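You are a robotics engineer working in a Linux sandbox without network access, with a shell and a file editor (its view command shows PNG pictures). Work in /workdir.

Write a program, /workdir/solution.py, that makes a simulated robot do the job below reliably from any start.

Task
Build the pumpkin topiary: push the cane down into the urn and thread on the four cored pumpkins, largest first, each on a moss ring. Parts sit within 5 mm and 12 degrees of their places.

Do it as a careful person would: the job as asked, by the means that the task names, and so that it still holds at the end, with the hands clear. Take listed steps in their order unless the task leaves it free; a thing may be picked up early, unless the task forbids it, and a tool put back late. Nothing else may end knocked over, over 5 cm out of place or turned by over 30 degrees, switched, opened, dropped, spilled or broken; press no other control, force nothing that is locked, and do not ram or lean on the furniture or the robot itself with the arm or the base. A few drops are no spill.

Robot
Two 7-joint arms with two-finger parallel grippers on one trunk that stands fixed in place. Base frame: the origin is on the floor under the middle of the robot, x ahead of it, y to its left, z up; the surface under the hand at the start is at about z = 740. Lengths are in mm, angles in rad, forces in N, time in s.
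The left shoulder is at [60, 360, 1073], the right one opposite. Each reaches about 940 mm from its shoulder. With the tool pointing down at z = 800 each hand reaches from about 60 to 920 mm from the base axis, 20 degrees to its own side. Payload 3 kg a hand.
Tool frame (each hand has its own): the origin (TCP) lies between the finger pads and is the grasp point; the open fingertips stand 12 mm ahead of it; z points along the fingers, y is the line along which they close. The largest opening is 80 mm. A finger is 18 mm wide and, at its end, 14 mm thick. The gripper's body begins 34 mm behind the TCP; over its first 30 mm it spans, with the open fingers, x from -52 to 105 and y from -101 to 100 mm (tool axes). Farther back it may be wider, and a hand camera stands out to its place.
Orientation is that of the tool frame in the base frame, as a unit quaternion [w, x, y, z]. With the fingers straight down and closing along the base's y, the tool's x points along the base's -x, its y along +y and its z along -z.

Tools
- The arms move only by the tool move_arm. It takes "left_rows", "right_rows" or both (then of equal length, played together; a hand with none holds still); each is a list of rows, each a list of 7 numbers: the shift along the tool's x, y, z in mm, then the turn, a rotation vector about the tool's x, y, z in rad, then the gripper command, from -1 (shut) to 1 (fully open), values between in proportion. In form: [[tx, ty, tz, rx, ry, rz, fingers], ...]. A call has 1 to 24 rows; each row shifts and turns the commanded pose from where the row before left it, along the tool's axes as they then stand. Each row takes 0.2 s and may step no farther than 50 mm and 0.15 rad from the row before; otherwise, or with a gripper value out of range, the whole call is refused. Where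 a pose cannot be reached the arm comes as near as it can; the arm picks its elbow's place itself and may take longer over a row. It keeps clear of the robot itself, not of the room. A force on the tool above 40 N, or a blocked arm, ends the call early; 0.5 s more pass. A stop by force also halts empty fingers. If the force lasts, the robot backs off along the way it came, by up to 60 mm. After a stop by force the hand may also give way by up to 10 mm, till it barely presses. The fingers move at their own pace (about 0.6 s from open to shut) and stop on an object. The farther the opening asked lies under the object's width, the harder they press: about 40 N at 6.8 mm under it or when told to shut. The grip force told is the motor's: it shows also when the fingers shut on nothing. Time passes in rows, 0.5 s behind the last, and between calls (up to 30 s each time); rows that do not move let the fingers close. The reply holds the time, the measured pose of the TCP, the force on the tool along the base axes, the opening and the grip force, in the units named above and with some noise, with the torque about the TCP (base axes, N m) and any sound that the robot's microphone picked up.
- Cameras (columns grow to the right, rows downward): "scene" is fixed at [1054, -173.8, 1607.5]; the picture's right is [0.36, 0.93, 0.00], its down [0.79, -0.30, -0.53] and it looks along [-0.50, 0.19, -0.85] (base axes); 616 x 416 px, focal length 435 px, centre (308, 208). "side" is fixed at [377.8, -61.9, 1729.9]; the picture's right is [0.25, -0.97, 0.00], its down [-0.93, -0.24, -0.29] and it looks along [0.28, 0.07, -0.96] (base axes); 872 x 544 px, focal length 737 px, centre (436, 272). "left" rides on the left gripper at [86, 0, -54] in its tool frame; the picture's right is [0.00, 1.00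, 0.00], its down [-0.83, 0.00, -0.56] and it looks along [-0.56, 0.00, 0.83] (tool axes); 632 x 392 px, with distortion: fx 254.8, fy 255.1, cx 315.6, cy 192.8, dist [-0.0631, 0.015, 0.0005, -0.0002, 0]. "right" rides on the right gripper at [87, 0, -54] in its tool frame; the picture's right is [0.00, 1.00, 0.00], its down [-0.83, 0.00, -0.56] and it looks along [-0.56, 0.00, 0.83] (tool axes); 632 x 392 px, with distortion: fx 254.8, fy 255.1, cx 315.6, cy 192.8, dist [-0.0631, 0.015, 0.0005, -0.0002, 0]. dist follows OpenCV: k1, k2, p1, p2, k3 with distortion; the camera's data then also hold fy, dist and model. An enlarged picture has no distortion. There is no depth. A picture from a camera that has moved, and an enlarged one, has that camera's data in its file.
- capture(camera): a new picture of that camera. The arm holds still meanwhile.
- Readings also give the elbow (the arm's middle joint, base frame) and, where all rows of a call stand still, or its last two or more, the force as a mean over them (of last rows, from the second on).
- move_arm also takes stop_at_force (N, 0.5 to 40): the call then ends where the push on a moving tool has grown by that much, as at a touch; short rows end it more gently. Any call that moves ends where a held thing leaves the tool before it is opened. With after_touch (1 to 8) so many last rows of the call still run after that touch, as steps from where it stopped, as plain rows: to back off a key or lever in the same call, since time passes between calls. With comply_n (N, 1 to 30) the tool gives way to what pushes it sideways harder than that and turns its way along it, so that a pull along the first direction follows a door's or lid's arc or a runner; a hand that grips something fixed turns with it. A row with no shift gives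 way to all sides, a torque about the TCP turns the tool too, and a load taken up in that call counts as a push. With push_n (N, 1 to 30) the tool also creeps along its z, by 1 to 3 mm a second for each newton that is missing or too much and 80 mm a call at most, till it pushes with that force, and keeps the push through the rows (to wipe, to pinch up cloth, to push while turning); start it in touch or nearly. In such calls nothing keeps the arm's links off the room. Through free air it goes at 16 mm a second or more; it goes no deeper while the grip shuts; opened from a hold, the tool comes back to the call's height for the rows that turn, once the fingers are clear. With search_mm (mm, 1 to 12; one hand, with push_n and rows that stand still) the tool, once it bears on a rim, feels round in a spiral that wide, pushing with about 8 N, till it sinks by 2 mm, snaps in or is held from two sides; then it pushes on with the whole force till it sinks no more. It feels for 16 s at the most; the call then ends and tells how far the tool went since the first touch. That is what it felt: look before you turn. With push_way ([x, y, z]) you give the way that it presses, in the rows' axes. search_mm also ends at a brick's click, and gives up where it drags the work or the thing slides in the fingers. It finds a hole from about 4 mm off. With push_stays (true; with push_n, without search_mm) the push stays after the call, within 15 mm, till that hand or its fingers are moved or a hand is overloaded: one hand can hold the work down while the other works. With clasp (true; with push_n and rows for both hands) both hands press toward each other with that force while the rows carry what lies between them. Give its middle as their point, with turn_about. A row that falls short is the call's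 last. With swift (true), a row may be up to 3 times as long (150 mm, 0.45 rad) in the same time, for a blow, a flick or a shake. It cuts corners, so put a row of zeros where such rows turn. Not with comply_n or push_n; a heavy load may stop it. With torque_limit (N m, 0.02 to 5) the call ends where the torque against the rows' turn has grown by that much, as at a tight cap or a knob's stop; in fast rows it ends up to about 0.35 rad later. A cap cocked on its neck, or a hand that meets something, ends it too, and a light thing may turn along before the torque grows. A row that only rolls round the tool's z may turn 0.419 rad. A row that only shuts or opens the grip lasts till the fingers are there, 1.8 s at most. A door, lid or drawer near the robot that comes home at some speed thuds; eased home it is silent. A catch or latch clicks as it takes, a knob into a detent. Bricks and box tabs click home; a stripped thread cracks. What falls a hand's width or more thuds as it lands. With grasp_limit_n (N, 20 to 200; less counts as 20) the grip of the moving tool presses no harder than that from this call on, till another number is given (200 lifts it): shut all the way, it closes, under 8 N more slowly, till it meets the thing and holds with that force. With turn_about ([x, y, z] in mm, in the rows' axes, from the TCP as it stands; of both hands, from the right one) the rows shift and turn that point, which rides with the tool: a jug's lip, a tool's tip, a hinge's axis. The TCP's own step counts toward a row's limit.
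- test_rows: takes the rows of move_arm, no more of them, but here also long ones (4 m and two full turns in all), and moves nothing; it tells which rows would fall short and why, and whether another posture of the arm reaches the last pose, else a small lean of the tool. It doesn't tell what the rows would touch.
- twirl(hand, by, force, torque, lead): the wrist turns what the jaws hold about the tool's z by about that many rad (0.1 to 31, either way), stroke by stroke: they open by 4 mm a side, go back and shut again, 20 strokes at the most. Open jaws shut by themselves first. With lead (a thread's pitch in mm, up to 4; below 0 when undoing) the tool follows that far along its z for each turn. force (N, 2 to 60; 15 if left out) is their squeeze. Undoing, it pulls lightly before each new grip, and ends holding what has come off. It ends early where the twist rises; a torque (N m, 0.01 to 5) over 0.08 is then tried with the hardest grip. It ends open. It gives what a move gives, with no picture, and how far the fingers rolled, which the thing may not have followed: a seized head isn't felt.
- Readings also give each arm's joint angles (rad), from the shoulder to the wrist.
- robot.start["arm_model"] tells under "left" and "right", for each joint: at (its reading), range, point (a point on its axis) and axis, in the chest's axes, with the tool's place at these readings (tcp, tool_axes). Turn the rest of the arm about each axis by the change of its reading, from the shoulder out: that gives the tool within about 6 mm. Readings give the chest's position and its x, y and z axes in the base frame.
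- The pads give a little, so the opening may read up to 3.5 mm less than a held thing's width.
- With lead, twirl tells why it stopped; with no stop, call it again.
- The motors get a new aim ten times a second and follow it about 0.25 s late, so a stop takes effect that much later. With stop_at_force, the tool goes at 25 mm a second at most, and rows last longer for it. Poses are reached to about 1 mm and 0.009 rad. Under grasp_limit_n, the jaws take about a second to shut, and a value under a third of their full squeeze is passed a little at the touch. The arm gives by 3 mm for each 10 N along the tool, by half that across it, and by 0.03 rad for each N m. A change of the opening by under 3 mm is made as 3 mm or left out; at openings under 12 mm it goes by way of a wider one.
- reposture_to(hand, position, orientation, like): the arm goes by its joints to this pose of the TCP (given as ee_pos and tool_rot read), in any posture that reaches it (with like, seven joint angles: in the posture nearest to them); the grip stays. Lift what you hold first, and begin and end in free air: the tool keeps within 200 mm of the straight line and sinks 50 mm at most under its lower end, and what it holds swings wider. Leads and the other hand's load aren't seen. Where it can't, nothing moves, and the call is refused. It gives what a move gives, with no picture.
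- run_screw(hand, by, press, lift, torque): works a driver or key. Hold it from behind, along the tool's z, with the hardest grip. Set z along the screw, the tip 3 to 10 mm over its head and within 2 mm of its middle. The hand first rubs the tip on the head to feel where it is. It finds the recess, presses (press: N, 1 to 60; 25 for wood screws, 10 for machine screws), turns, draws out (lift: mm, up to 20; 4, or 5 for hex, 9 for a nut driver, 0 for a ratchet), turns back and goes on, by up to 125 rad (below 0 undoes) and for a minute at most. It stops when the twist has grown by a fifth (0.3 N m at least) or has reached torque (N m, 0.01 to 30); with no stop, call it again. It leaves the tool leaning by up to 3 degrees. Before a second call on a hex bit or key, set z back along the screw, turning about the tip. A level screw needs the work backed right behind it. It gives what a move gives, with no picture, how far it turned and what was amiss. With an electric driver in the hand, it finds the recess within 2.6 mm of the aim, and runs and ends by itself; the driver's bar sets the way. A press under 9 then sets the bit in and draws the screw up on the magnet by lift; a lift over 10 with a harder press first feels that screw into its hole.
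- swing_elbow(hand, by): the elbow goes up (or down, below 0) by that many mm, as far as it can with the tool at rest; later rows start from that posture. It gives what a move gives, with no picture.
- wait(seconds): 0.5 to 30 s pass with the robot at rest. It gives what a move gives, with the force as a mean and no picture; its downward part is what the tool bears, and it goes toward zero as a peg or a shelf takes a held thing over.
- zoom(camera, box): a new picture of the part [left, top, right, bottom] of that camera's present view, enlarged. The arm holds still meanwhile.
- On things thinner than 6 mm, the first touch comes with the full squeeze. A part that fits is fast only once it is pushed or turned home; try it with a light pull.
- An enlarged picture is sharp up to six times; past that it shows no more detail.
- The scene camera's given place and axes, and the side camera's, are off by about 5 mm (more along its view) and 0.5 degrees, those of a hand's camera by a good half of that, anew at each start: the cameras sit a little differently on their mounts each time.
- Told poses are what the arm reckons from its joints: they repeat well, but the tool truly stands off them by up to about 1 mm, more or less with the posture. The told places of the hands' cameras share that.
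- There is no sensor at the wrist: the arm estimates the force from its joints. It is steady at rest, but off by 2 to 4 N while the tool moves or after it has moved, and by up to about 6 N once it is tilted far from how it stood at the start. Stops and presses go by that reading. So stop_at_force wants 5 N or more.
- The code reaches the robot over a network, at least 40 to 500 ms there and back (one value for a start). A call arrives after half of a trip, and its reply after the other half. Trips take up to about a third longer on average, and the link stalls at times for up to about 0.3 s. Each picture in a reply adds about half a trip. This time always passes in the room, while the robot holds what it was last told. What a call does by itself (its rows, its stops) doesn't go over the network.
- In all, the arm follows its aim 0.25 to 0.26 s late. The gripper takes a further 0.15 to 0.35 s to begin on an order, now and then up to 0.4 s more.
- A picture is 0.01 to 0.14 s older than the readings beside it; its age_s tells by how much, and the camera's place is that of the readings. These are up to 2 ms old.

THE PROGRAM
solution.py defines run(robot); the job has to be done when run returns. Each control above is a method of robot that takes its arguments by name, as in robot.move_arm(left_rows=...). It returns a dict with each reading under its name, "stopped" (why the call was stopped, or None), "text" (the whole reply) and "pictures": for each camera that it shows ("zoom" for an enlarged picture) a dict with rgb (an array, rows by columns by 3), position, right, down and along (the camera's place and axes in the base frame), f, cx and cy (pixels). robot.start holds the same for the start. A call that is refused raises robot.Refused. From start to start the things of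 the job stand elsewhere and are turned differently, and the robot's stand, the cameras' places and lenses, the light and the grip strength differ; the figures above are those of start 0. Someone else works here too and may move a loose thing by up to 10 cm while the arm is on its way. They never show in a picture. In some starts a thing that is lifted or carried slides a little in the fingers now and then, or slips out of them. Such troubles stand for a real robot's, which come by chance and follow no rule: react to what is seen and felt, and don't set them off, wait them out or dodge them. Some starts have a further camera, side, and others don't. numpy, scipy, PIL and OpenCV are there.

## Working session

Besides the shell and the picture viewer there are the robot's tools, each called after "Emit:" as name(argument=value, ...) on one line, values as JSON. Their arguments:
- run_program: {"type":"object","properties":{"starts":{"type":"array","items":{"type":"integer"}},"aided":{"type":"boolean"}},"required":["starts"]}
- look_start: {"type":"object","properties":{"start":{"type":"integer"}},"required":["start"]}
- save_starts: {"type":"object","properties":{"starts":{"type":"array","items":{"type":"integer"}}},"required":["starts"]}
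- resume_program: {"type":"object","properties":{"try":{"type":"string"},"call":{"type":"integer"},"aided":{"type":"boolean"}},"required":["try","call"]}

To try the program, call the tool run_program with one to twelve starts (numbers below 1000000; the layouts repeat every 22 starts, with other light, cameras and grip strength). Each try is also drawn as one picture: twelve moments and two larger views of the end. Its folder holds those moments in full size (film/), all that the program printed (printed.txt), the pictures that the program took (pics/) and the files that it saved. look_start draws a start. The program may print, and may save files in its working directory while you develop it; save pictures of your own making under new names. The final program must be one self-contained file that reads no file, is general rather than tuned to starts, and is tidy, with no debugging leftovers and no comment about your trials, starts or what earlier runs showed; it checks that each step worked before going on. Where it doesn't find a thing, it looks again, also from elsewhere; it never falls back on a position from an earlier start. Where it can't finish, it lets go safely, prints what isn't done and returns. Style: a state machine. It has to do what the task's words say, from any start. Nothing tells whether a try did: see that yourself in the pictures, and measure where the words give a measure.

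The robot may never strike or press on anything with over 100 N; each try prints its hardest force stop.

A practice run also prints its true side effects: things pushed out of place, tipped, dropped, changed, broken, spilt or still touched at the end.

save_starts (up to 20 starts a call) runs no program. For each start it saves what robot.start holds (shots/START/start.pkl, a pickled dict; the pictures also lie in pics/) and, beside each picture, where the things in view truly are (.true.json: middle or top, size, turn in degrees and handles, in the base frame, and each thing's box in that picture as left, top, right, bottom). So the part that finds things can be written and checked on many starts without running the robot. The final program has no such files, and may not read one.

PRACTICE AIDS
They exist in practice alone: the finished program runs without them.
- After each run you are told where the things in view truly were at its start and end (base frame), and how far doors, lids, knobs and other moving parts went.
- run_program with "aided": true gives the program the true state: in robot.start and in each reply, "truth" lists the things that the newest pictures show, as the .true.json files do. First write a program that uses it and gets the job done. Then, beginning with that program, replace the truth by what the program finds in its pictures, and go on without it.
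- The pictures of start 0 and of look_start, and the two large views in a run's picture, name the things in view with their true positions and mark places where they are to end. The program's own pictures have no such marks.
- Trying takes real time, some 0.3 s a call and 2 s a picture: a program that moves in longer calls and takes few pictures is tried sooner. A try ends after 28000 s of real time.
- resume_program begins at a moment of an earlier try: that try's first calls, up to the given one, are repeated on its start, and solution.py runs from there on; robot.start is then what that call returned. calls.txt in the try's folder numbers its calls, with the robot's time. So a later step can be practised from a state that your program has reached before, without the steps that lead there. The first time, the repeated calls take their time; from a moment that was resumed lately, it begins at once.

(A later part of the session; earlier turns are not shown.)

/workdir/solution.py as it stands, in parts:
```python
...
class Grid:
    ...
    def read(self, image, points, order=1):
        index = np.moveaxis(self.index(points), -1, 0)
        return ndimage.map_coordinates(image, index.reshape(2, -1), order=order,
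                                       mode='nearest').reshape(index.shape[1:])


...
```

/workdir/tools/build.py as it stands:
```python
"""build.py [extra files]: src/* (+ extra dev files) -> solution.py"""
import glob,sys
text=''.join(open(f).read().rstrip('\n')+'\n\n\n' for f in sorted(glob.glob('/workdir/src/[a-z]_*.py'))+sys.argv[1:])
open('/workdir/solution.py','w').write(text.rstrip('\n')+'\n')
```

```bash
cd /workdir && sed -n 1701,2160p solution.py
```

```text
        middle = 50.0 if self.scene.board is None else self.scene.board.centre[1]
        self.crew.make_way(arm)
        for y in np.linspace(middle + aside * arm.outward, 300 * arm.outward, 5):
            path = self.planner.route(arm, Pose(np.array([x, y, z], float), pointing(turn * arm.outward)))
            if path:
                return self.crew.travel(arm, path)
        self.searches += 1
        raise Trouble(f'the {arm.side} arm cannot get above the board')

    def survey(self):
        """Finds the board and the urn, and calibrates both hand cameras on the urn's hole."""
        views = []
        for arm in self.arms:
            self.overlook(arm)
            views.append(arm.picture())
        self.searches += 1
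        board = find_board(views)
        if board is None:
            raise Trouble('the board is not in sight')
        self.scene.board = board
        for guess in find_urns(views, board)[:3]:
            near, far = self.planner.nearest_first(guess)
            first = self.crew.calibrate(near, guess)
            second = None if first is None else self.crew.calibrate(far, first, known=first)
            if second is not None:
                self.scene.hole, self.searches = at_height((first + second) / 2, HOLE_Z), 0
                return self.take_stock
        raise Trouble("the urn's hole is not in sight")

    def take_stock(self):
        """Looks over the table for the urn, the parts, the cane and what else stands about."""
        scene, wide, near, rims = self.scene, [], [], []
        for arm in self.arms:
            self.overlook(arm)
            arm.fingers(FULL_OPENING)
            wide.append(arm.picture())
            corners = np.array([[0.05, 0.0], [0.45, 0.0], [0.05, 0.3], [0.45, 0.3]])
            near += [arm.zoom(corner * wide[-1].size, (corner + 0.5) * wide[-1].size) for corner in corners]
            rims.append(find_rim(arm.close_up(scene.hole, 65), scene.hole, 4))
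        self.searches += 1
        first = not scene.mapped
        if first:
            scene.board = find_board(wide) or scene.board
        sighted = find_parts(near, scene.board)
        for part in scene.parts:
            again = [new for new in sighted
                     if new.kind.colour == part.kind.colour and norm(new.centre - part.centre) < 14]
            part.measured &= bool(again)
            sighted = [new for new in sighted if new not in again]
        scene.parts += sighted
        if first:
            scene.set_ground(cloth_heights(wide, scene.board, scene.parts, scene.grid))
        if not scene.standing:
            scene.lying = find_lying_cane(wide, scene.board)
        if all(rim is None for rim in rims):
            self.locate_urn(find_urns(wide, scene.board)[:3])
        return self.choose

    def locate_urn(self, guesses):
        """Finds the urn again, at one of these places or where it was."""
        scene, before = self.scene, self.scene.hole
        for guess in [*guesses, before]:
            scene.hole = at_height(guess, HOLE_Z)
            rim = self.crew.locate(self.planner.nearest_first(guess)[0], at_height(guess, URN_RIM_Z), 80,
                                   lambda view: find_rim(view, guess, 28), ['stack'])
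            if rim is not None and abs(rim[2] - URN_RIM_Z) < 8:
                scene.hole = at_height(rim, HOLE_Z) if norm((rim - before)[:2]) > 5 else before
                return
        raise Trouble('the urn is not in sight')

    def choose(self):
        """Decides what comes next."""
        scene, planner = self.scene, self.planner
        if scene.stacked == len(STACK):
            return self.inspect
        self.part = next((part for part in scene.parts if not part.measured), None)
        if self.part:
            return self.examine
        kinds, wanted = [part.kind for part in scene.parts], STACK[scene.stacked:]
        if any(kinds.count(kind) < wanted.count(kind) for kind in wanted) and self.searches < len(self.OVERLOOKS):
            return self.take_stock
        if not scene.standing:
            self.part = planner.in_the_way()
            return self.plan_move if self.part else self.plan_cane
        candidates = [part for part in scene.parts if part.kind is wanted[0]]
        if not candidates:
            self.unchecked = self.check_stack
            raise Trouble(f'the {wanted[0].name} is not in sight')
        for self.part in sorted(candidates, key=lambda part: norm(part.centre - scene.hole)):
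            self.grasp = planner.threading_grasp(self.part) if self.part.ready else None
            if self.grasp:
                self.purpose = self.aim_part
                return self.approach_part
        self.part = next((part for part in candidates if planner.moving_grasp(part)), candidates[0])
        return self.plan_move

    def examine(self):
        """Measures a sighted part from near by, or strikes it from the list."""
        scene, found = self.scene, self.crew.measure_part(self.part)
        scene.parts.remove(self.part)
        if found and not (scene.standing and norm((found.centre - scene.hole)[:2]) < 22):
            scene.parts = [part for part in scene.parts if norm(part.centre - found.centre) > 22] + [found]
        return self.choose

    # Picking up and putting down

    def plan_move(self):
        """Plans to lay the part level at a free spot, or else to drag it; first a neighbour, if that hems it in."""
        planner, part = self.planner, self.part
        neighbours = sorted(self.scene.parts, key=lambda other: norm(other.centre - part.centre))[1:3]
        for plan, count in itertools.product((planner.moving_grasp, planner.dragging), range(len(neighbours) + 1)):
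            self.grasp = plan(part, neighbours[:count])
            if self.grasp and count:
                planner.reserved.append(part.centre)
                self.part = neighbours[count - 1]
                self.grasp = planner.moving_grasp(self.part)
            if isinstance(self.grasp, Drag):
                return self.retry(self.drag)
            if self.grasp:
                self.purpose = self.turn_over if self.grasp.load.inverted else self.set_down
                return self.retry(self.approach_part) if count else self.approach_part
        part.measured = False
        raise Trouble(f'there is no room to grasp the {part.kind.name}')

    def drag(self):
        """Hooks the part with the shut fingertips and draws it along the board; it is then measured anew."""
        drag, arm = self.grasp, self.grasp.arm
        self.part.measured = False
        self.crew.make_way(arm)
        arm.fingers(0)
        self.crew.go(arm, drag.approach)
        self.crew.unwind(arm, 0.1)
        if arm.feel(drag.pose.moved(25 * UP)):
            self.planner.dead_ends.append(drag.pose)
            arm.glide([drag.approach])
            raise Trouble('the hand met something on its way in')
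        arm.feel(drag.pose.moved(-4 * UP), force=7.0, step=2.5)
        hooked = arm.pose.moved(-2 * UP)
        arm.follow([hooked] + hooked.towards(hooked.moved(drag.shift), 6.0))
        arm.glide([arm.pose.moved(20 * UP), drag.approach])
        arm.fingers(FULL_OPENING)
        self.part.centre = self.part.centre + 0.8 * drag.shift
        return self.choose

    def approach(self):
        arm = self.grasp.arm
        self.crew.make_way(arm)
        arm.fingers(self.grasp.opening)
        self.crew.go(arm, self.grasp.approach)

    def approach_part(self):
        """Brings the open hand before the part and checks that the part is still there."""
        part, grasp = self.part, self.grasp
        self.approach()
        middle = confirm_part(grasp.arm.close_up(part.centre, 50), part)
        if middle is None:
            part.measured = False
            self.planner.dead_ends.append(grasp.pose)
            raise Trouble(f'the {part.kind.name} is no longer where it was')
        shift = at_height(middle - part.centre, 0)
        part.centre, grasp.pose = part.centre + shift, grasp.pose.moved(shift)
        return self.pick

    def grip(self):
        """Moves in from the approach and shuts the fingers; returns the load."""
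        grasp, arm = self.grasp, self.grasp.arm
        arm.settle(grasp.pose.back(36))
        touched = arm.feel(grasp.pose)
        if not touched:
            arm.settle(grasp.pose)
            arm.fingers(0)
        if touched or not -4.5 < arm.width - grasp.width < 3.5:
            self.planner.dead_ends.append(grasp.pose)
            arm.fingers(grasp.opening)
            arm.glide([grasp.approach])
            raise Trouble('the hand met something on its way in' if touched else 'the fingers got no proper hold')
        centre = arm.pose.local(grasp.pose.at(grasp.load.centre))
        return Load(grasp.load.kind, centre * [1, 0, 1], grasp.load.axis @ grasp.pose.R.T @ arm.pose.R)

    def pick(self):
        """Grips the part or the cane and lifts it: the way the hand came, unless that leads off the board."""
        arm = self.grasp.arm
        if self.part:
            self.part.measured = False
        arm.load = self.grip()
        if self.part:
            self.scene.parts.remove(self.part)
        else:
            self.scene.lying = None
        if self.purpose == self.aim_part:
            arm.look_at_part()
        lifted = max(self.grasp.approach.moved(10 * UP), arm.pose.moved(70 * UP),
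                     key=lambda pose: min(self.scene.board.inset(pose.p), 20))
        aside = self.scene.out_from_urn(placed(arm.pose, arm.load.balls()))
        arm.glide([arm.pose.moved(10 * UP + aside / 2), arm.pose.moved(20 * UP + aside), lifted.moved(aside)])
        return self.purpose

    def lay_down(self, arm):
        """Lays what the arm holds on a free spot of the board, or the cane where it was."""
        kind = arm.load.kind
        goal = self.planner.setting_down(arm, arm.load, arm.pose.p) if kind else self.grasp.pose
        if goal is None:
            raise Trouble(f'there is no free spot for the {kind.name}')
        self.crew.make_way(arm)
        self.crew.go(arm, goal.moved(60 * UP))
        arm.settle(goal.moved(24 * UP))
        arm.feel(goal, step=3.0)
        if kind:
            centre = at_height(arm.held_part.centre, BOARD_Z + kind.half)
            self.scene.parts.append(Part(kind, centre, UP, measured=False))
        arm.release()
        arm.glide([goal.moved(30 * UP), goal.moved(70 * UP)])

    def set_down(self):
        self.lay_down(self.grasp.arm)
        return self.choose

    def turn_over(self):
        """Hands an upside-down pumpkin to the other hand, which takes it from its top."""
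        giver = self.grasp.arm
        plan = self.planner.handing_over(giver)
        if plan is None:
            raise Trouble('there is no room to hand the pumpkin over')
        offer, taking = plan
        self.crew.go(giver, offer)
        giver.settle(offer)
        taking.arm.fingers(taking.opening)
        self.crew.go(taking.arm, taking.approach)
        part = giver.held_part
        middle = spot_part(taking.arm.close_up(part.centre, 50), part, 12)
        if middle is None:
            raise Trouble('the offered pumpkin is not in sight')
        taking.pose = taking.pose.moved(middle - part.centre)
        self.grasp = taking
        taking.arm.load = self.grip()
        giver.release()
        giver.glide([giver.pose.back(35), giver.pose.back(70)])
        self.crew.park(giver)
        return self.set_down

    # The cane

    def plan_cane(self):
        """Measures the lying cane and plans its grasp, or else to move a part that hems it in."""
        scene = self.scene
        ends = None if scene.lying is None else self.crew.measure_lying_cane(scene.lying)
        if ends is None:
            raise Trouble('the cane is not in sight')
        scene.lying, self.part = ends, None
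        self.grasp, self.purpose = self.planner.cane_grasp(ends), self.aim_cane
        if self.grasp:
            return self.approach_cane
        nearest = sorted(scene.parts, key=lambda part: spatial.distance.cdist([part.centre], np.linspace(*ends)).min())
        self.part = next((part for count, part in enumerate(nearest[:4])
                          if self.planner.cane_grasp(ends, nearest[:count + 1])), None)
        if self.part is None:
            raise Trouble('there is no room to grasp the cane')
        self.planner.reserved.append(ends.mean(0))
        return self.retry(self.plan_move)

    def approach_cane(self):
        """Brings the open hand above the cane and checks that the cane is still there."""
        ends = self.scene.lying
        self.approach()
        view = self.grasp.arm.picture()
        traced = trace_cane(view, *ends, slack=8)
        if traced is None or np.abs((ends - view.position) @ unit(np.cross(*(traced - view.position)))).max() > 4:
            raise Trouble('the cane is no longer where it was')
        return self.pick

    def aim_cane(self):
        """Holds the cane over the hole and lines it up by the other hand's camera."""
        scene, arm = self.scene, self.grasp.arm
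        yaw = self.planner.inserting(arm, arm.load)
        if yaw is None:
            raise Trouble('the cane cannot be held over the urn')
        self.crew.go(arm, Pose.bringing(arm.load.foot, at_height(scene.hole, URN_RIM_Z + 30), arm.load.upright(yaw)))
        foot = arm.pose.at(arm.load.foot)
        ends, views = self.crew.measure_cane(self.planner.other(arm), np.array([foot, foot + 75 * UP]), SIDE_VIEWS, 40,
                                             also=[scene.hole])
        holes = [find_hole(view, scene.hole) for view in views]
        if ends is None or any(hole is None for hole in holes):
            raise Trouble("the cane's foot and the urn's hole are not both in sight")
        foot = arm.pose.local(ends[0])
        axis = unit(arm.pose.local(ends[1]) - foot)
        arm.load = Load(None, foot + axis * CANE_LENGTH / 2, axis)
        hole = np.mean(holes, axis=0)
        if norm(hole - scene.hole) > 2.5:
            scene.hole = hole
        self.crew.make_way(arm)
        arm.settle(Pose.bringing(foot, at_height(hole, FOAM_Z + 12), arm.load.upright(yaw)))
        return self.insert_cane

    def insert_cane(self):
        """Feels the cane's foot into the hole."""
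        scene, arm = self.scene, self.grasp.arm
        above, height = arm.pose, arm.pose.at(arm.load.foot)[2]
        scene.standing, self.unchecked = True, self.check_cane
        if not arm.feel(above.moved((FOAM_Z - 14 - height) * UP), step=2.5):
            return self.press_cane
        scene.standing, self.unchecked = False, None
        arm.glide([above.moved(15 * UP)])
        print('insert_cane: the cane missed the hole')
        return self.retry(self.aim_cane)

    def press_cane(self):
        """Pushes the cane down, harder after each failure, and lets go."""
        arm = self.grasp.arm
        depth = arm.pose.at(arm.load.foot)[2] - (CANE_TOP_Z - CANE_LENGTH) + 5
        arm.feel(arm.pose.moved(-depth * UP), force=14.0 + 2 * self.troubles, step=3.0)
        arm.release()
        arm.glide([arm.pose.back(30), arm.pose.back(65)])
        return self.check_cane

    def check_cane(self):
        """Checks that the cane stands in the urn, all the way down."""
        scene, arm = self.scene, self.planner.nearest_first(self.scene.hole)[0]
        whole = np.array([scene.hole, at_height(scene.hole, CANE_TOP_Z)])
        ends, _ = self.crew.measure_cane(arm, whole, SIDE_VIEWS, 14, ['stack'])
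        if ends is None:
            scene.standing, self.unchecked = False, None
            raise Trouble('the cane does not stand in the urn')
        scene.tip = self.crew.locate(arm, ends[1], 40, lambda view: find_tip(view, ends[1]), ['stack'])
        if scene.tip is None:
            raise Trouble("the cane's tip is not in sight")
        if scene.tip[2] > CANE_TOP_Z + 2.5:
            return self.retry(self.retake_cane)
        return self.advance

    def retake_cane(self):
        """Takes hold of the cane that stands too high."""
        scene, arm = self.scene, self.grasp.arm
        load = Load(None, np.array([-18.0, 0.0, 2.0]), np.array([1.0, 0.0, 0.0]))
        yaw = self.planner.inserting(arm, load)
        if yaw is None:
            raise Trouble('there is no room to take hold of the cane')
        foot = at_height(scene.hole, scene.tip[2] - CANE_LENGTH)
        self.grasp = Grasp(arm, Pose.bringing(load.foot, foot, load.upright(yaw)), 40.0, load)
        self.approach()
        arm.load = self.grip()
        return self.press_cane

    # Threading

    def aim_part(self):
        """Finds the cane's tip and the part's place in the fingers, and holds the part just above the tip."""
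        scene, arm = self.scene, self.grasp.arm
        top, yaw = at_height(scene.hole, CANE_TOP_Z), self.planner.threading(arm, arm.load)
        if yaw is None:
            raise Trouble('the part cannot be held over the cane')
        upright = arm.load.upright(yaw)
        for aside in (0, 30, -30):
            self.crew.go(arm, Pose.bringing(TIP_VIEW + [0, aside, 0], top, upright))
            tip = find_tip(arm.close_up(top, 40), top)
            if tip is not None:
                break
        else:
            raise Trouble("the cane's tip is not in sight")
        self.unchecked = self.check_stack
        arm.glide(arm.pose.towards(Pose.bringing(arm.load.foot, tip + 24 * UP, upright), 30.0))
        if not arm.look_at_part():
            raise Trouble(f'the {arm.load.kind.name} has tipped in the fingers')
        arm.settle(Pose.bringing(arm.load.foot, tip + 15 * UP, upright))
        return self.thread

    def thread(self):
        """Threads the part, guides it down as far as the hand can follow, and lets go.

        A part that binds on the cane is let go there: lifting it would draw the cane out with it.
        """
        scene, arm = self.scene, self.grasp.arm
        load, above = arm.load, arm.pose
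        if not arm.feel(above.moved(-27 * UP), step=3.0):
            lowest = max(SEAT_Z[scene.stacked] - 1, CANE_TOP_Z - load.headroom())
            arm.feel(Pose.bringing(load.centre, at_height(scene.hole, lowest), above.R))
        elif arm.pose.at(load.foot)[2] > CANE_TOP_Z - 4 and arm.look_at_part():
            arm.glide([above.moved(20 * UP)])
            raise Trouble(f'the {load.kind.name} missed the cane')
        arm.release()
        arm.glide(arm.pose.towards(Pose(at_height(arm.pose.p, CANE_TOP_Z + 60), arm.pose.R), 20.0))
        return self.check_stack

    def check_stack(self):
        """Checks that the next part of the stack sits at its place."""
        scene, arm = self.scene, self.planner.nearest_first(self.scene.hole)[0]
        part = scene.seat(scene.stacked)
        self.unchecked = None
        for view in itertools.islice(self.crew.close_ups(arm, part.centre, 55, SIDE_VIEWS, ['stack']), 3):
            if spot_part(view, part, 10) is not None:
                scene.stacked += 1
                return self.advance
        print(f'check_stack: the {part.kind.name} is not on the cane')
        return self.retry(self.take_stock)

    def inspect(self):
        """Checks that the topiary's top stands over the middle of the urn."""
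        top, arm = self.scene.seat(-1), self.planner.nearest_first(self.scene.hole)[0]
        centre = self.crew.locate(arm, top.centre, 50, lambda view: spot_part(view, top, 14), ['stack'])
        if centre is None:
            raise Trouble('the top pumpkin is not in sight')
        if norm((centre - top.centre)[:2]) < 3:
            return self.finish
        self.grasp = self.planner.threading_grasp(Part(top.kind, centre, UP), ['stack'])
        if self.grasp is None:
            raise Trouble('there is no room to set the topiary upright')
        return self.retry(self.straighten)

    def straighten(self):
        """Takes the top pumpkin and brings it, with the cane, over the middle of the urn."""
        arm = self.grasp.arm
        self.approach()
        arm.load = self.grip()
        arm.feel(Pose.bringing(arm.load.centre, self.scene.seat(-1).centre, arm.pose.R), step=1.5)
        arm.release()
        arm.glide(arm.pose.towards(arm.pose.moved(70 * UP), 20.0))
        return self.inspect

    # Ending

    def recover(self):
        """Draws empty hands back, lays down what is held, and finds out how things stand."""
        for arm in sorted(self.arms, key=lambda arm: arm.load is not None):
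            if arm.load is None:
                self.crew.withdraw(arm)
            else:
                self.lay_down(arm)
                self.unchecked = None
        return self.unchecked or (self.survey if self.scene.hole is None else self.take_stock)

    def give_up(self):
        """Lets go of what is held, clears the hands and tells what is left to do."""
        scene = self.scene
        for arm in self.arms:
            for step in (self.lay_down, Arm.lower, Arm.release, self.crew.withdraw, self.crew.park):
                with contextlib.suppress(*self.failures):
                    if arm.load or step in (self.crew.withdraw, self.crew.park):
                        step(arm)
        left = ['push the cane down into the urn'] * (not scene.standing or self.unchecked == self.check_cane)
        left += [f'thread on the {kind.name}' for kind in STACK[scene.stacked:]]
        print('Not done: ' + ', '.join(left or ['set the topiary upright']) + '.')

    def finish(self):
        for arm in self.arms:
            self.crew.park(arm)
        print('The topiary is built.')


def run(robot):
    Job(robot).run()
```

```bash
cd /workdir && cat tools/scen2.py && cat tools/devhook.py && python3 tools/build.py tools/devhook.py tools/scen2.py
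```

```text
# ---- scenario: the cane is let fall on its way; press_cane, locate_urn and straighten are forced once ----
_done = set()
_aim = Job.aim_cane
def aim_cane(self):
    if 'drop' not in _done:
        _done.add('drop'); arm = self.grasp.arm; sc = self.scene
        rng = np.random.default_rng(int(abs(sc.hole[0] * 1000)))
        yaw = self.planner.inserting(arm, arm.load)
        path = self.planner.route(arm, Pose.bringing(arm.load.foot, at_height(sc.hole, URN_RIM_Z + 30), arm.load.upright(yaw))) or []
        k = int(len(path) * rng.uniform(0, 0.6))
        if k: arm.glide(path[:k])
        log('DROP at', k, len(path), arm.pose.p, arm.pose.R @ arm.load.axis)
        arm.fingers(30); arm.send([np.zeros(6)] * 10); arm.load = None
        raise Trouble('scenario: dropped the cane')
    return _aim(self)
Job.aim_cane = aim_cane
_check = Job.check_cane
def check_cane(self):
    nxt = _check(self)
    if 'press' not in _done and nxt == self.advance:
        _done.add('press'); before = self.scene.hole
        self.locate_urn([before + [12, -9, 0]]); log('locate_urn', before, self.scene.hole)
        return self.retake_cane
    return nxt
Job.check_cane = check_cane
_insp = Job.inspect
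def inspect(self):
    nxt = _insp(self)
    if 'straight' not in _done and nxt == self.finish:
        _done.add('straight'); top = self.scene.seat(-1)
        self.grasp = self.planner.threading_grasp(Part(top.kind, top.centre + [0, 0, 0], UP), ['stack'])
        log('straighten grasp', self.grasp is not None)
        return self.straighten if self.grasp else nxt
    return nxt
Job.inspect = inspect
# ---- development hooks: log states, record pictures ----
import pickle as _pk, sys as _sys, time as _time, traceback as _tb
np.set_printoptions(precision=1, suppress=True, linewidth=200)
_LOG = open('log.txt', 'w', buffering=1)
_REC = []
_CTX = dict(state=None, job=None)
def log(*a): print(*a, file=_LOG)
def _truth(reply, *names):
    return [(t['name'][:6], t['centre'], t.get('tilt')) for t in reply.get('truth', []) if t['name'].startswith(names)]
class _Spy:
    def __init__(self, robot): self.r = robot; self.start = robot.start; self.Refused = robot.Refused; self.n = 0; self.last = robot.start
    def __getattr__(self, name):
        def call(**kw):
            if self.n > 1300: raise SystemExit('dev call limit')
            reply = getattr(self.r, name)(**kw); self.n += 1; self.last = reply; job = _CTX['job']
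            if name in ('zoom', 'capture'):
                arm = job.arms[kw['camera'] == 'right']; pic = reply['pictures'].get('zoom') or reply['pictures'][kw['camera']]
                pic = dict(pic); pic['rgb'] = cv2.imencode('.png', pic['rgb'])[1].tobytes()
                _REC.append(dict(n=self.n, state=_CTX['state'], caller=[f.name for f in _tb.extract_stack()[-7:-1]], pic=pic, side=arm.side, mount=arm.mount.copy(), pose=(arm.pose.p, arm.pose.R),
                    loads=[None if a.load is None else (a.load.kind and a.load.kind.name, a.load.centre, a.load.axis, a.pose.p, a.pose.R) for a in job.arms],
                    hole=job.scene.hole, stacked=job.scene.stacked, truth=reply.get('truth'), lying=job.scene.lying,
                    board=job.scene.board and (job.scene.board.centre, job.scene.board.yaw),
                    part=job.part and (job.part.kind.name, job.part.centre.copy(), job.part.axis)))
            else:
                for s in ('left', 'right'):
                    if s + '_rows' in kw or kw.get('hand') == s: _MOVES.append((self.n, s, reply[s + '_joint angles'], reply[s + '_ee_pos'], reply[s + '_tool_rot'], kw.get(s + '_rows'), reply['time_s']))
                extra = [l for l in reply['text'].split('\n') if not l.startswith(('left', 'right', 'chest', 'time', 'stops so', 'truth'))]
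                if extra or reply['stopped']:
                    s = 'left' if 'left_rows' in kw else 'right'
                    log('   call', self.n, s, str(reply['stopped'])[:90], [e[:80] for e in extra if not e.startswith('stopped')], reply[s + '_ee_pos'], reply[s + '_contact_force'])
            return reply
        return call
_FITS = []; _MOVES = []; _FAILS = []
_same = same_pattern
def same_pattern(a, b):
    _, fit, _, place = cv2.minMaxLoc(cv2.matchTemplate(a, b[10:-10, 10:-10], cv2.TM_CCOEFF_NORMED))
    _FITS.append('pat%.2f@%.1f' % (fit, norm(np.subtract(place, 10)) * 0.4)); return _same(a, b)
_go = Crew.go
def _go2(self, arm, goal):
    try:
        _go(self, arm, goal)
    except Trouble as e:
        sc = self.planner.scene
        _FAILS.append(dict(why=str(e), side=arm.side, goal=(goal.p, goal.R), readings={k: v for k, v in arm.readings.items() if k not in ('pictures', 'truth')},
            loads=[a.load and (a.load.kind and a.load.kind.name, a.load.centre, a.load.axis) for a in self.planner.arms],
            scene={k: v for k, v in vars(sc).items() if k not in ('grid', 'board', 'parts')}, board=sc.board and (sc.board.centre, sc.board.yaw),
            parts=[(p.kind.name, p.centre, p.axis, p.flat, p.measured) for p in sc.parts]))
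        raise
Crew.go = _go2
_match = match_edges
def match_edges(view, centre, *a):
    m, f = _match(view, centre, *a); _FITS.append(f'{f:.2f}@{norm(m - centre):.1f}'); return m, f
_locate = Crew.locate
def _loc(self, *a):
    r = _locate(self, *a); _FITS.append(f'loc{r}'); return r
Crew.locate = _loc
def _wrap(name):
    f = getattr(Job, name)
    @functools.wraps(f)
    def g(self):
        _CTX['state'] = name; t = _time.process_time(); n = self.arms[0].robot.n
        try:
            nxt = f(self)
        except Exception as e:
            log(f'{n} {name} TROUBLE {e}', _FITS, '' if isinstance(e, Trouble) else _tb.format_exc()); del _FITS[:]; raise
        info = ''
        if name == 'survey': info = (self.scene.hole, self.scene.board, [a.mount * [1, 1, 1, 1e3, 1e3, 1e3] for a in self.arms])
        if name == 'take_stock': info = ([(p.kind.name[:2], p.centre, p.measured) for p in self.scene.parts], self.scene.lying)
        if name == 'examine' and self.scene.parts: p = self.scene.parts[-1]; info = (self.part.kind.name[:2], self.part.centre, '->', p.kind.name[:2], p.centre, round(angle_between(p.axis, UP)), p.flat)
        if name in ('approach_part', 'approach_cane'): g_ = self.grasp; info = (self.part and (self.part.kind.name[:2], self.part.centre), g_.arm.side, 'lean', round(g_.load.lean), 'held', g_.load.centre, 'yaw', round(heading(-g_.pose.R[:, 0])))
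        if name in ('pick', 'aim_cane', 'aim_part'): a = self.grasp.arm; info = (a.width, a.load.centre, a.load.axis * 57.3, 'foot', a.pose.at(a.load.foot))
        if name == 'plan_cane': info = self.scene.lying
        if name in ('check_stack', 'check_cane', 'inspect'): info = (self.scene.tip if name == 'check_cane' else '', _truth(self.arms[0].robot.last, 'iron', 'garden', STACK[self.scene.stacked - 1].name[:4]))
        if name == 'insert_cane': info = self.arms[0].readings[self.grasp.arm.side + '_contact_force']
        if _FITS: info = (info, _FITS[:]); del _FITS[:]
        log(f'{n} {name} t={self.arms[0].readings["time_s"]:.0f} cpu={_time.process_time() - t:.1f}', str(info).replace('array', '').replace('np.float64', '').replace('\n', ''))
        return nxt
    setattr(Job, name, g)
import inspect as _inspect
for _n, _f in list(vars(Job).items()):
    if callable(_f) and _n not in ('run', '__init__', 'approach', 'grip') and len(_inspect.signature(_f).parameters) == 1 and not isinstance(_f, staticmethod): _wrap(_n)
def run(robot):
    job = _CTX['job'] = Job(_Spy(robot))
    try:
        job.run()
    finally:
        _pk.dump(dict(rec=_REC, moves=_MOVES, fails=_FAILS[:6], truth=robot.start.get('truth')), open('rec.pkl', 'wb'))
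```

Emit:
run_program(starts=[250,245,274,263], aided=true)

```text
start 250: the program ran to its end; ended at 872 s after 552 calls; force stops 0; side effects: none; picture: runs/028_start250/film.png
truly, at the start (base frame, mm): iron urn middle [782.0, 68.0, 782.0], turned -86.0 degrees; moss ring middle [670.0, 182.0, 759.0], turned 178.0 degrees; large cored pumpkin middle [743.0, -125.0, 771.0], turned 12.0 degrees; moss ring middle [744.0, -28.0, 759.0], turned 40.0 degrees; medium cored pumpkin middle [561.0, 344.0, 761.0], turned 18.0 degrees; moss ring middle [573.0, 123.0, 756.0], turned 94.0 degrees; small cored pumpkin middle [795.0, 268.0, 767.0], turned 0.0 degrees; moss ring middle [568.0, 53.0, 755.0], turned 12.0 degrees; stemmed cored pumpkin middle [777.0, 188.0, 771.0], turned 110.0 degrees; garden cane middle [615.0, 90.0, 768.0], turned 174.0 degrees; folded blue t-shirt middle [763.0, -313.0, 771.0], turned -89.0 degrees; topiary board middle [715.0, 90.0, 754.0], turned -90.0 degrees; folded blue t-shirt middle [761.0, -310.0, 750.0], turned -91.0 degrees
truly, at the end (base frame, mm): iron urn middle [782.0, 68.0, 782.0], turned -86.0 degrees; moss ring middle [783.0, 68.0, 815.0], turned 167.0 degrees; large cored pumpkin middle [782.0, 67.0, 842.0], turned 103.0 degrees; moss ring middle [782.0, 68.0, 869.0], turned 65.0 degrees; medium cored pumpkin middle [782.0, 69.0, 894.0], turned -159.0 degrees; moss ring middle [782.0, 68.0, 965.0], turned 108.0 degrees; small cored pumpkin middle [781.0, 68.0, 942.0], turned -65.0 degrees; moss ring middle [782.0, 67.0, 919.0], turned 52.0 degrees; stemmed cored pumpkin middle [782.0, 67.0, 991.0], turned 52.0 degrees; garden cane middle [782.0, 68.0, 879.0], turned 32.0 degrees
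aim_cane: scenario: dropped the cane
approach_part: the left arm finds no free way
The topiary is built.

start 245: the program ran to its end; ended at 992 s after 519 calls; force stops 0; side effects: none; picture: runs/028_start245/film.png
truly, at the start (base frame, mm): iron urn middle [782.0, 183.0, 782.0], turned 173.0 degrees; moss ring middle [821.0, 311.0, 759.0], turned -177.0 degrees; large cored pumpkin middle [580.0, -130.0, 771.0], turned 107.0 degrees; moss ring middle [783.0, 45.0, 759.0], turned 41.0 degrees; medium cored pumpkin middle [564.0, 305.0, 763.0], turned -126.0 degrees; moss ring middle [856.0, -136.0, 756.0], turned -106.0 degrees; small cored pumpkin middle [731.0, 347.0, 767.0], turned -138.0 degrees; moss ring middle [814.0, -59.0, 759.0], turned 54.0 degrees; stemmed cored pumpkin middle [669.0, 47.0, 771.0], turned 175.0 degrees; garden cane middle [612.0, 102.0, 768.0], turned -162.0 degrees; folded blue t-shirt middle [763.0, -313.0, 771.0], turned -89.0 degrees; folded blue t-shirt middle [761.0, -310.0, 750.0], turned -91.0 degrees; topiary board middle [712.0, 102.0, 754.0], turned -90.0 degrees
truly, at the end (base frame, mm): iron urn middle [782.0, 183.0, 782.0], turned 173.0 degrees; moss ring middle [783.0, 184.0, 815.0], turned 154.0 degrees; large cored pumpkin middle [783.0, 183.0, 842.0], turned 86.0 degrees; moss ring middle [782.0, 184.0, 869.0], turned -73.0 degrees; medium cored pumpkin middle [782.0, 184.0, 894.0], turned -133.0 degrees; moss ring middle [783.0, 185.0, 965.0], turned 175.0 degrees; small cored pumpkin middle [783.0, 184.0, 942.0], turned 85.0 degrees; moss ring middle [783.0, 185.0, 919.0], turned -41.0 degrees; stemmed cored pumpkin middle [782.0, 183.0, 991.0], turned 48.0 degrees; garden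 cane middle [782.0, 183.0, 879.0], turned -179.0 degrees
aim_cane: scenario: dropped the cane
The topiary is built.

start 274: the program ran to its end; ended at 938 s after 541 calls; force stops 0; side effects: none; picture: runs/028_start274/film.png
truly, at the start (base frame, mm): iron urn middle [739.0, 91.0, 782.0], turned -91.0 degrees; moss ring middle [743.0, 195.0, 759.0], turned -115.0 degrees; large cored pumpkin middle [732.0, -105.0, 771.0], turned -177.0 degrees; moss ring middle [749.0, 295.0, 759.0], turned 109.0 degrees; medium cored pumpkin middle [851.0, 258.0, 763.0], turned -129.0 degrees; moss ring middle [582.0, -79.0, 759.0], turned -1.0 degrees; small cored pumpkin middle [576.0, 284.0, 767.0], turned 117.0 degrees; moss ring middle [724.0, -4.0, 759.0], turned 153.0 degrees; stemmed cored pumpkin middle [818.0, -108.0, 771.0], turned 86.0 degrees; garden cane middle [599.0, 94.0, 768.0], turned 176.0 degrees; topiary board middle [699.0, 92.0, 754.0], turned -91.0 degrees; folded blue t-shirt middle [763.0, -313.0, 771.0], turned -89.0 degrees; folded blue t-shirt middle [761.0, -310.0, 750.0], turned -91.0 degrees
truly, at the end (base frame, mm): iron urn middle [739.0, 91.0, 782.0], turned -91.0 degrees; moss ring middle [739.0, 89.0, 815.0], turned -173.0 degrees; large cored pumpkin middle [738.0, 91.0, 842.0], turned -144.0 degrees; moss ring middle [739.0, 91.0, 919.0], turned -18.0 degrees; medium cored pumpkin middle [739.0, 90.0, 894.0], turned 159.0 degrees; moss ring middle [739.0, 88.0, 965.0], turned -22.0 degrees; small cored pumpkin middle [738.0, 90.0, 942.0], turned -156.0 degrees; moss ring middle [738.0, 89.0, 869.0], turned 179.0 degrees; stemmed cored pumpkin middle [739.0, 90.0, 991.0], turned 121.0 degrees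; garden cane middle [738.0, 90.0, 879.0], turned -42.0 degrees
aim_cane: scenario: dropped the cane
The topiary is built.

start 263: the program ran to its end; ended at 1108 s after 567 calls; force stops 0; side effects: none; picture: runs/028_start263/film.png
truly, at the start (base frame, mm): iron urn middle [791.0, -65.0, 782.0], turned -88.0 degrees; moss ring middle [733.0, 192.0, 759.0], turned 104.0 degrees; large cored pumpkin middle [759.0, -225.0, 771.0], turned 166.0 degrees; moss ring middle [573.0, 182.0, 759.0], turned -169.0 degrees; medium cored pumpkin middle [817.0, 64.0, 769.0], turned 84.0 degrees; moss ring middle [691.0, 33.0, 759.0], turned -124.0 degrees; small cored pumpkin middle [831.0, 195.0, 767.0], turned 66.0 degrees; moss ring middle [639.0, -259.0, 759.0], turned -25.0 degrees; stemmed cored pumpkin middle [659.0, -111.0, 771.0], turned -83.0 degrees; garden cane middle [613.0, -55.0, 768.0], turned 179.0 degrees; topiary board middle [713.0, -52.0, 754.0], turned -88.0 degrees; folded blue t-shirt middle [763.0, -463.0, 771.0], turned -89.0 degrees; folded blue t-shirt middle [761.0, -460.0, 750.0], turned -91.0 degrees
truly, at the end (base frame, mm): iron urn middle [791.0, -65.0, 782.0], turned -88.0 degrees; moss ring middle [791.0, -63.0, 919.0], turned 1.0 degrees; large cored pumpkin middle [792.0, -65.0, 842.0], turned -150.0 degrees; moss ring middle [791.0, -63.0, 965.0], turned -50.0 degrees; medium cored pumpkin middle [792.0, -65.0, 894.0], turned 55.0 degrees; moss ring middle [791.0, -64.0, 815.0], turned -146.0 degrees; small cored pumpkin middle [790.0, -65.0, 942.0], turned -35.0 degrees; moss ring middle [791.0, -65.0, 869.0], turned -7.0 degrees; stemmed cored pumpkin middle [791.0, -65.0, 991.0], turned 56.0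 degrees; garden cane middle [791.0, -65.0, 879.0], turned -112.0 degrees
aim_cane: scenario: dropped the cane
pick: the right hand lost what it held
aim_part: the left hand lost what it held
The topiary is built.
```

```bash
cd /workdir && python3 tools/build.py && python3 -m pyflakes solution.py 2>&1 | head; python3 -c "import ast;ast.parse(open('solution.py').read())" && grep -nE "truth|pickle|open\(|debug|TODO|dbg" solution.py; md5sum solution.py; cp solution.py tools/final_v1.py; ls runs/028_start250; python3 -c "print([ (s, s%22) for s in range(1000,1012)])"
```

```text
python3.13: No module named pyflakes
54b0c6f0aa60413abe2ba02a6241b9eb  solution.py
calls.txt
film
film.png
log.txt
pics
printed.txt
rec.pkl
solution.py
[(1000, 10), (1001, 11), (1002, 12), (1003, 13), (1004, 14), (1005, 15), (1006, 16), (1007, 17), (1008, 18), (1009, 19), (1010, 20), (1011, 21)]
```

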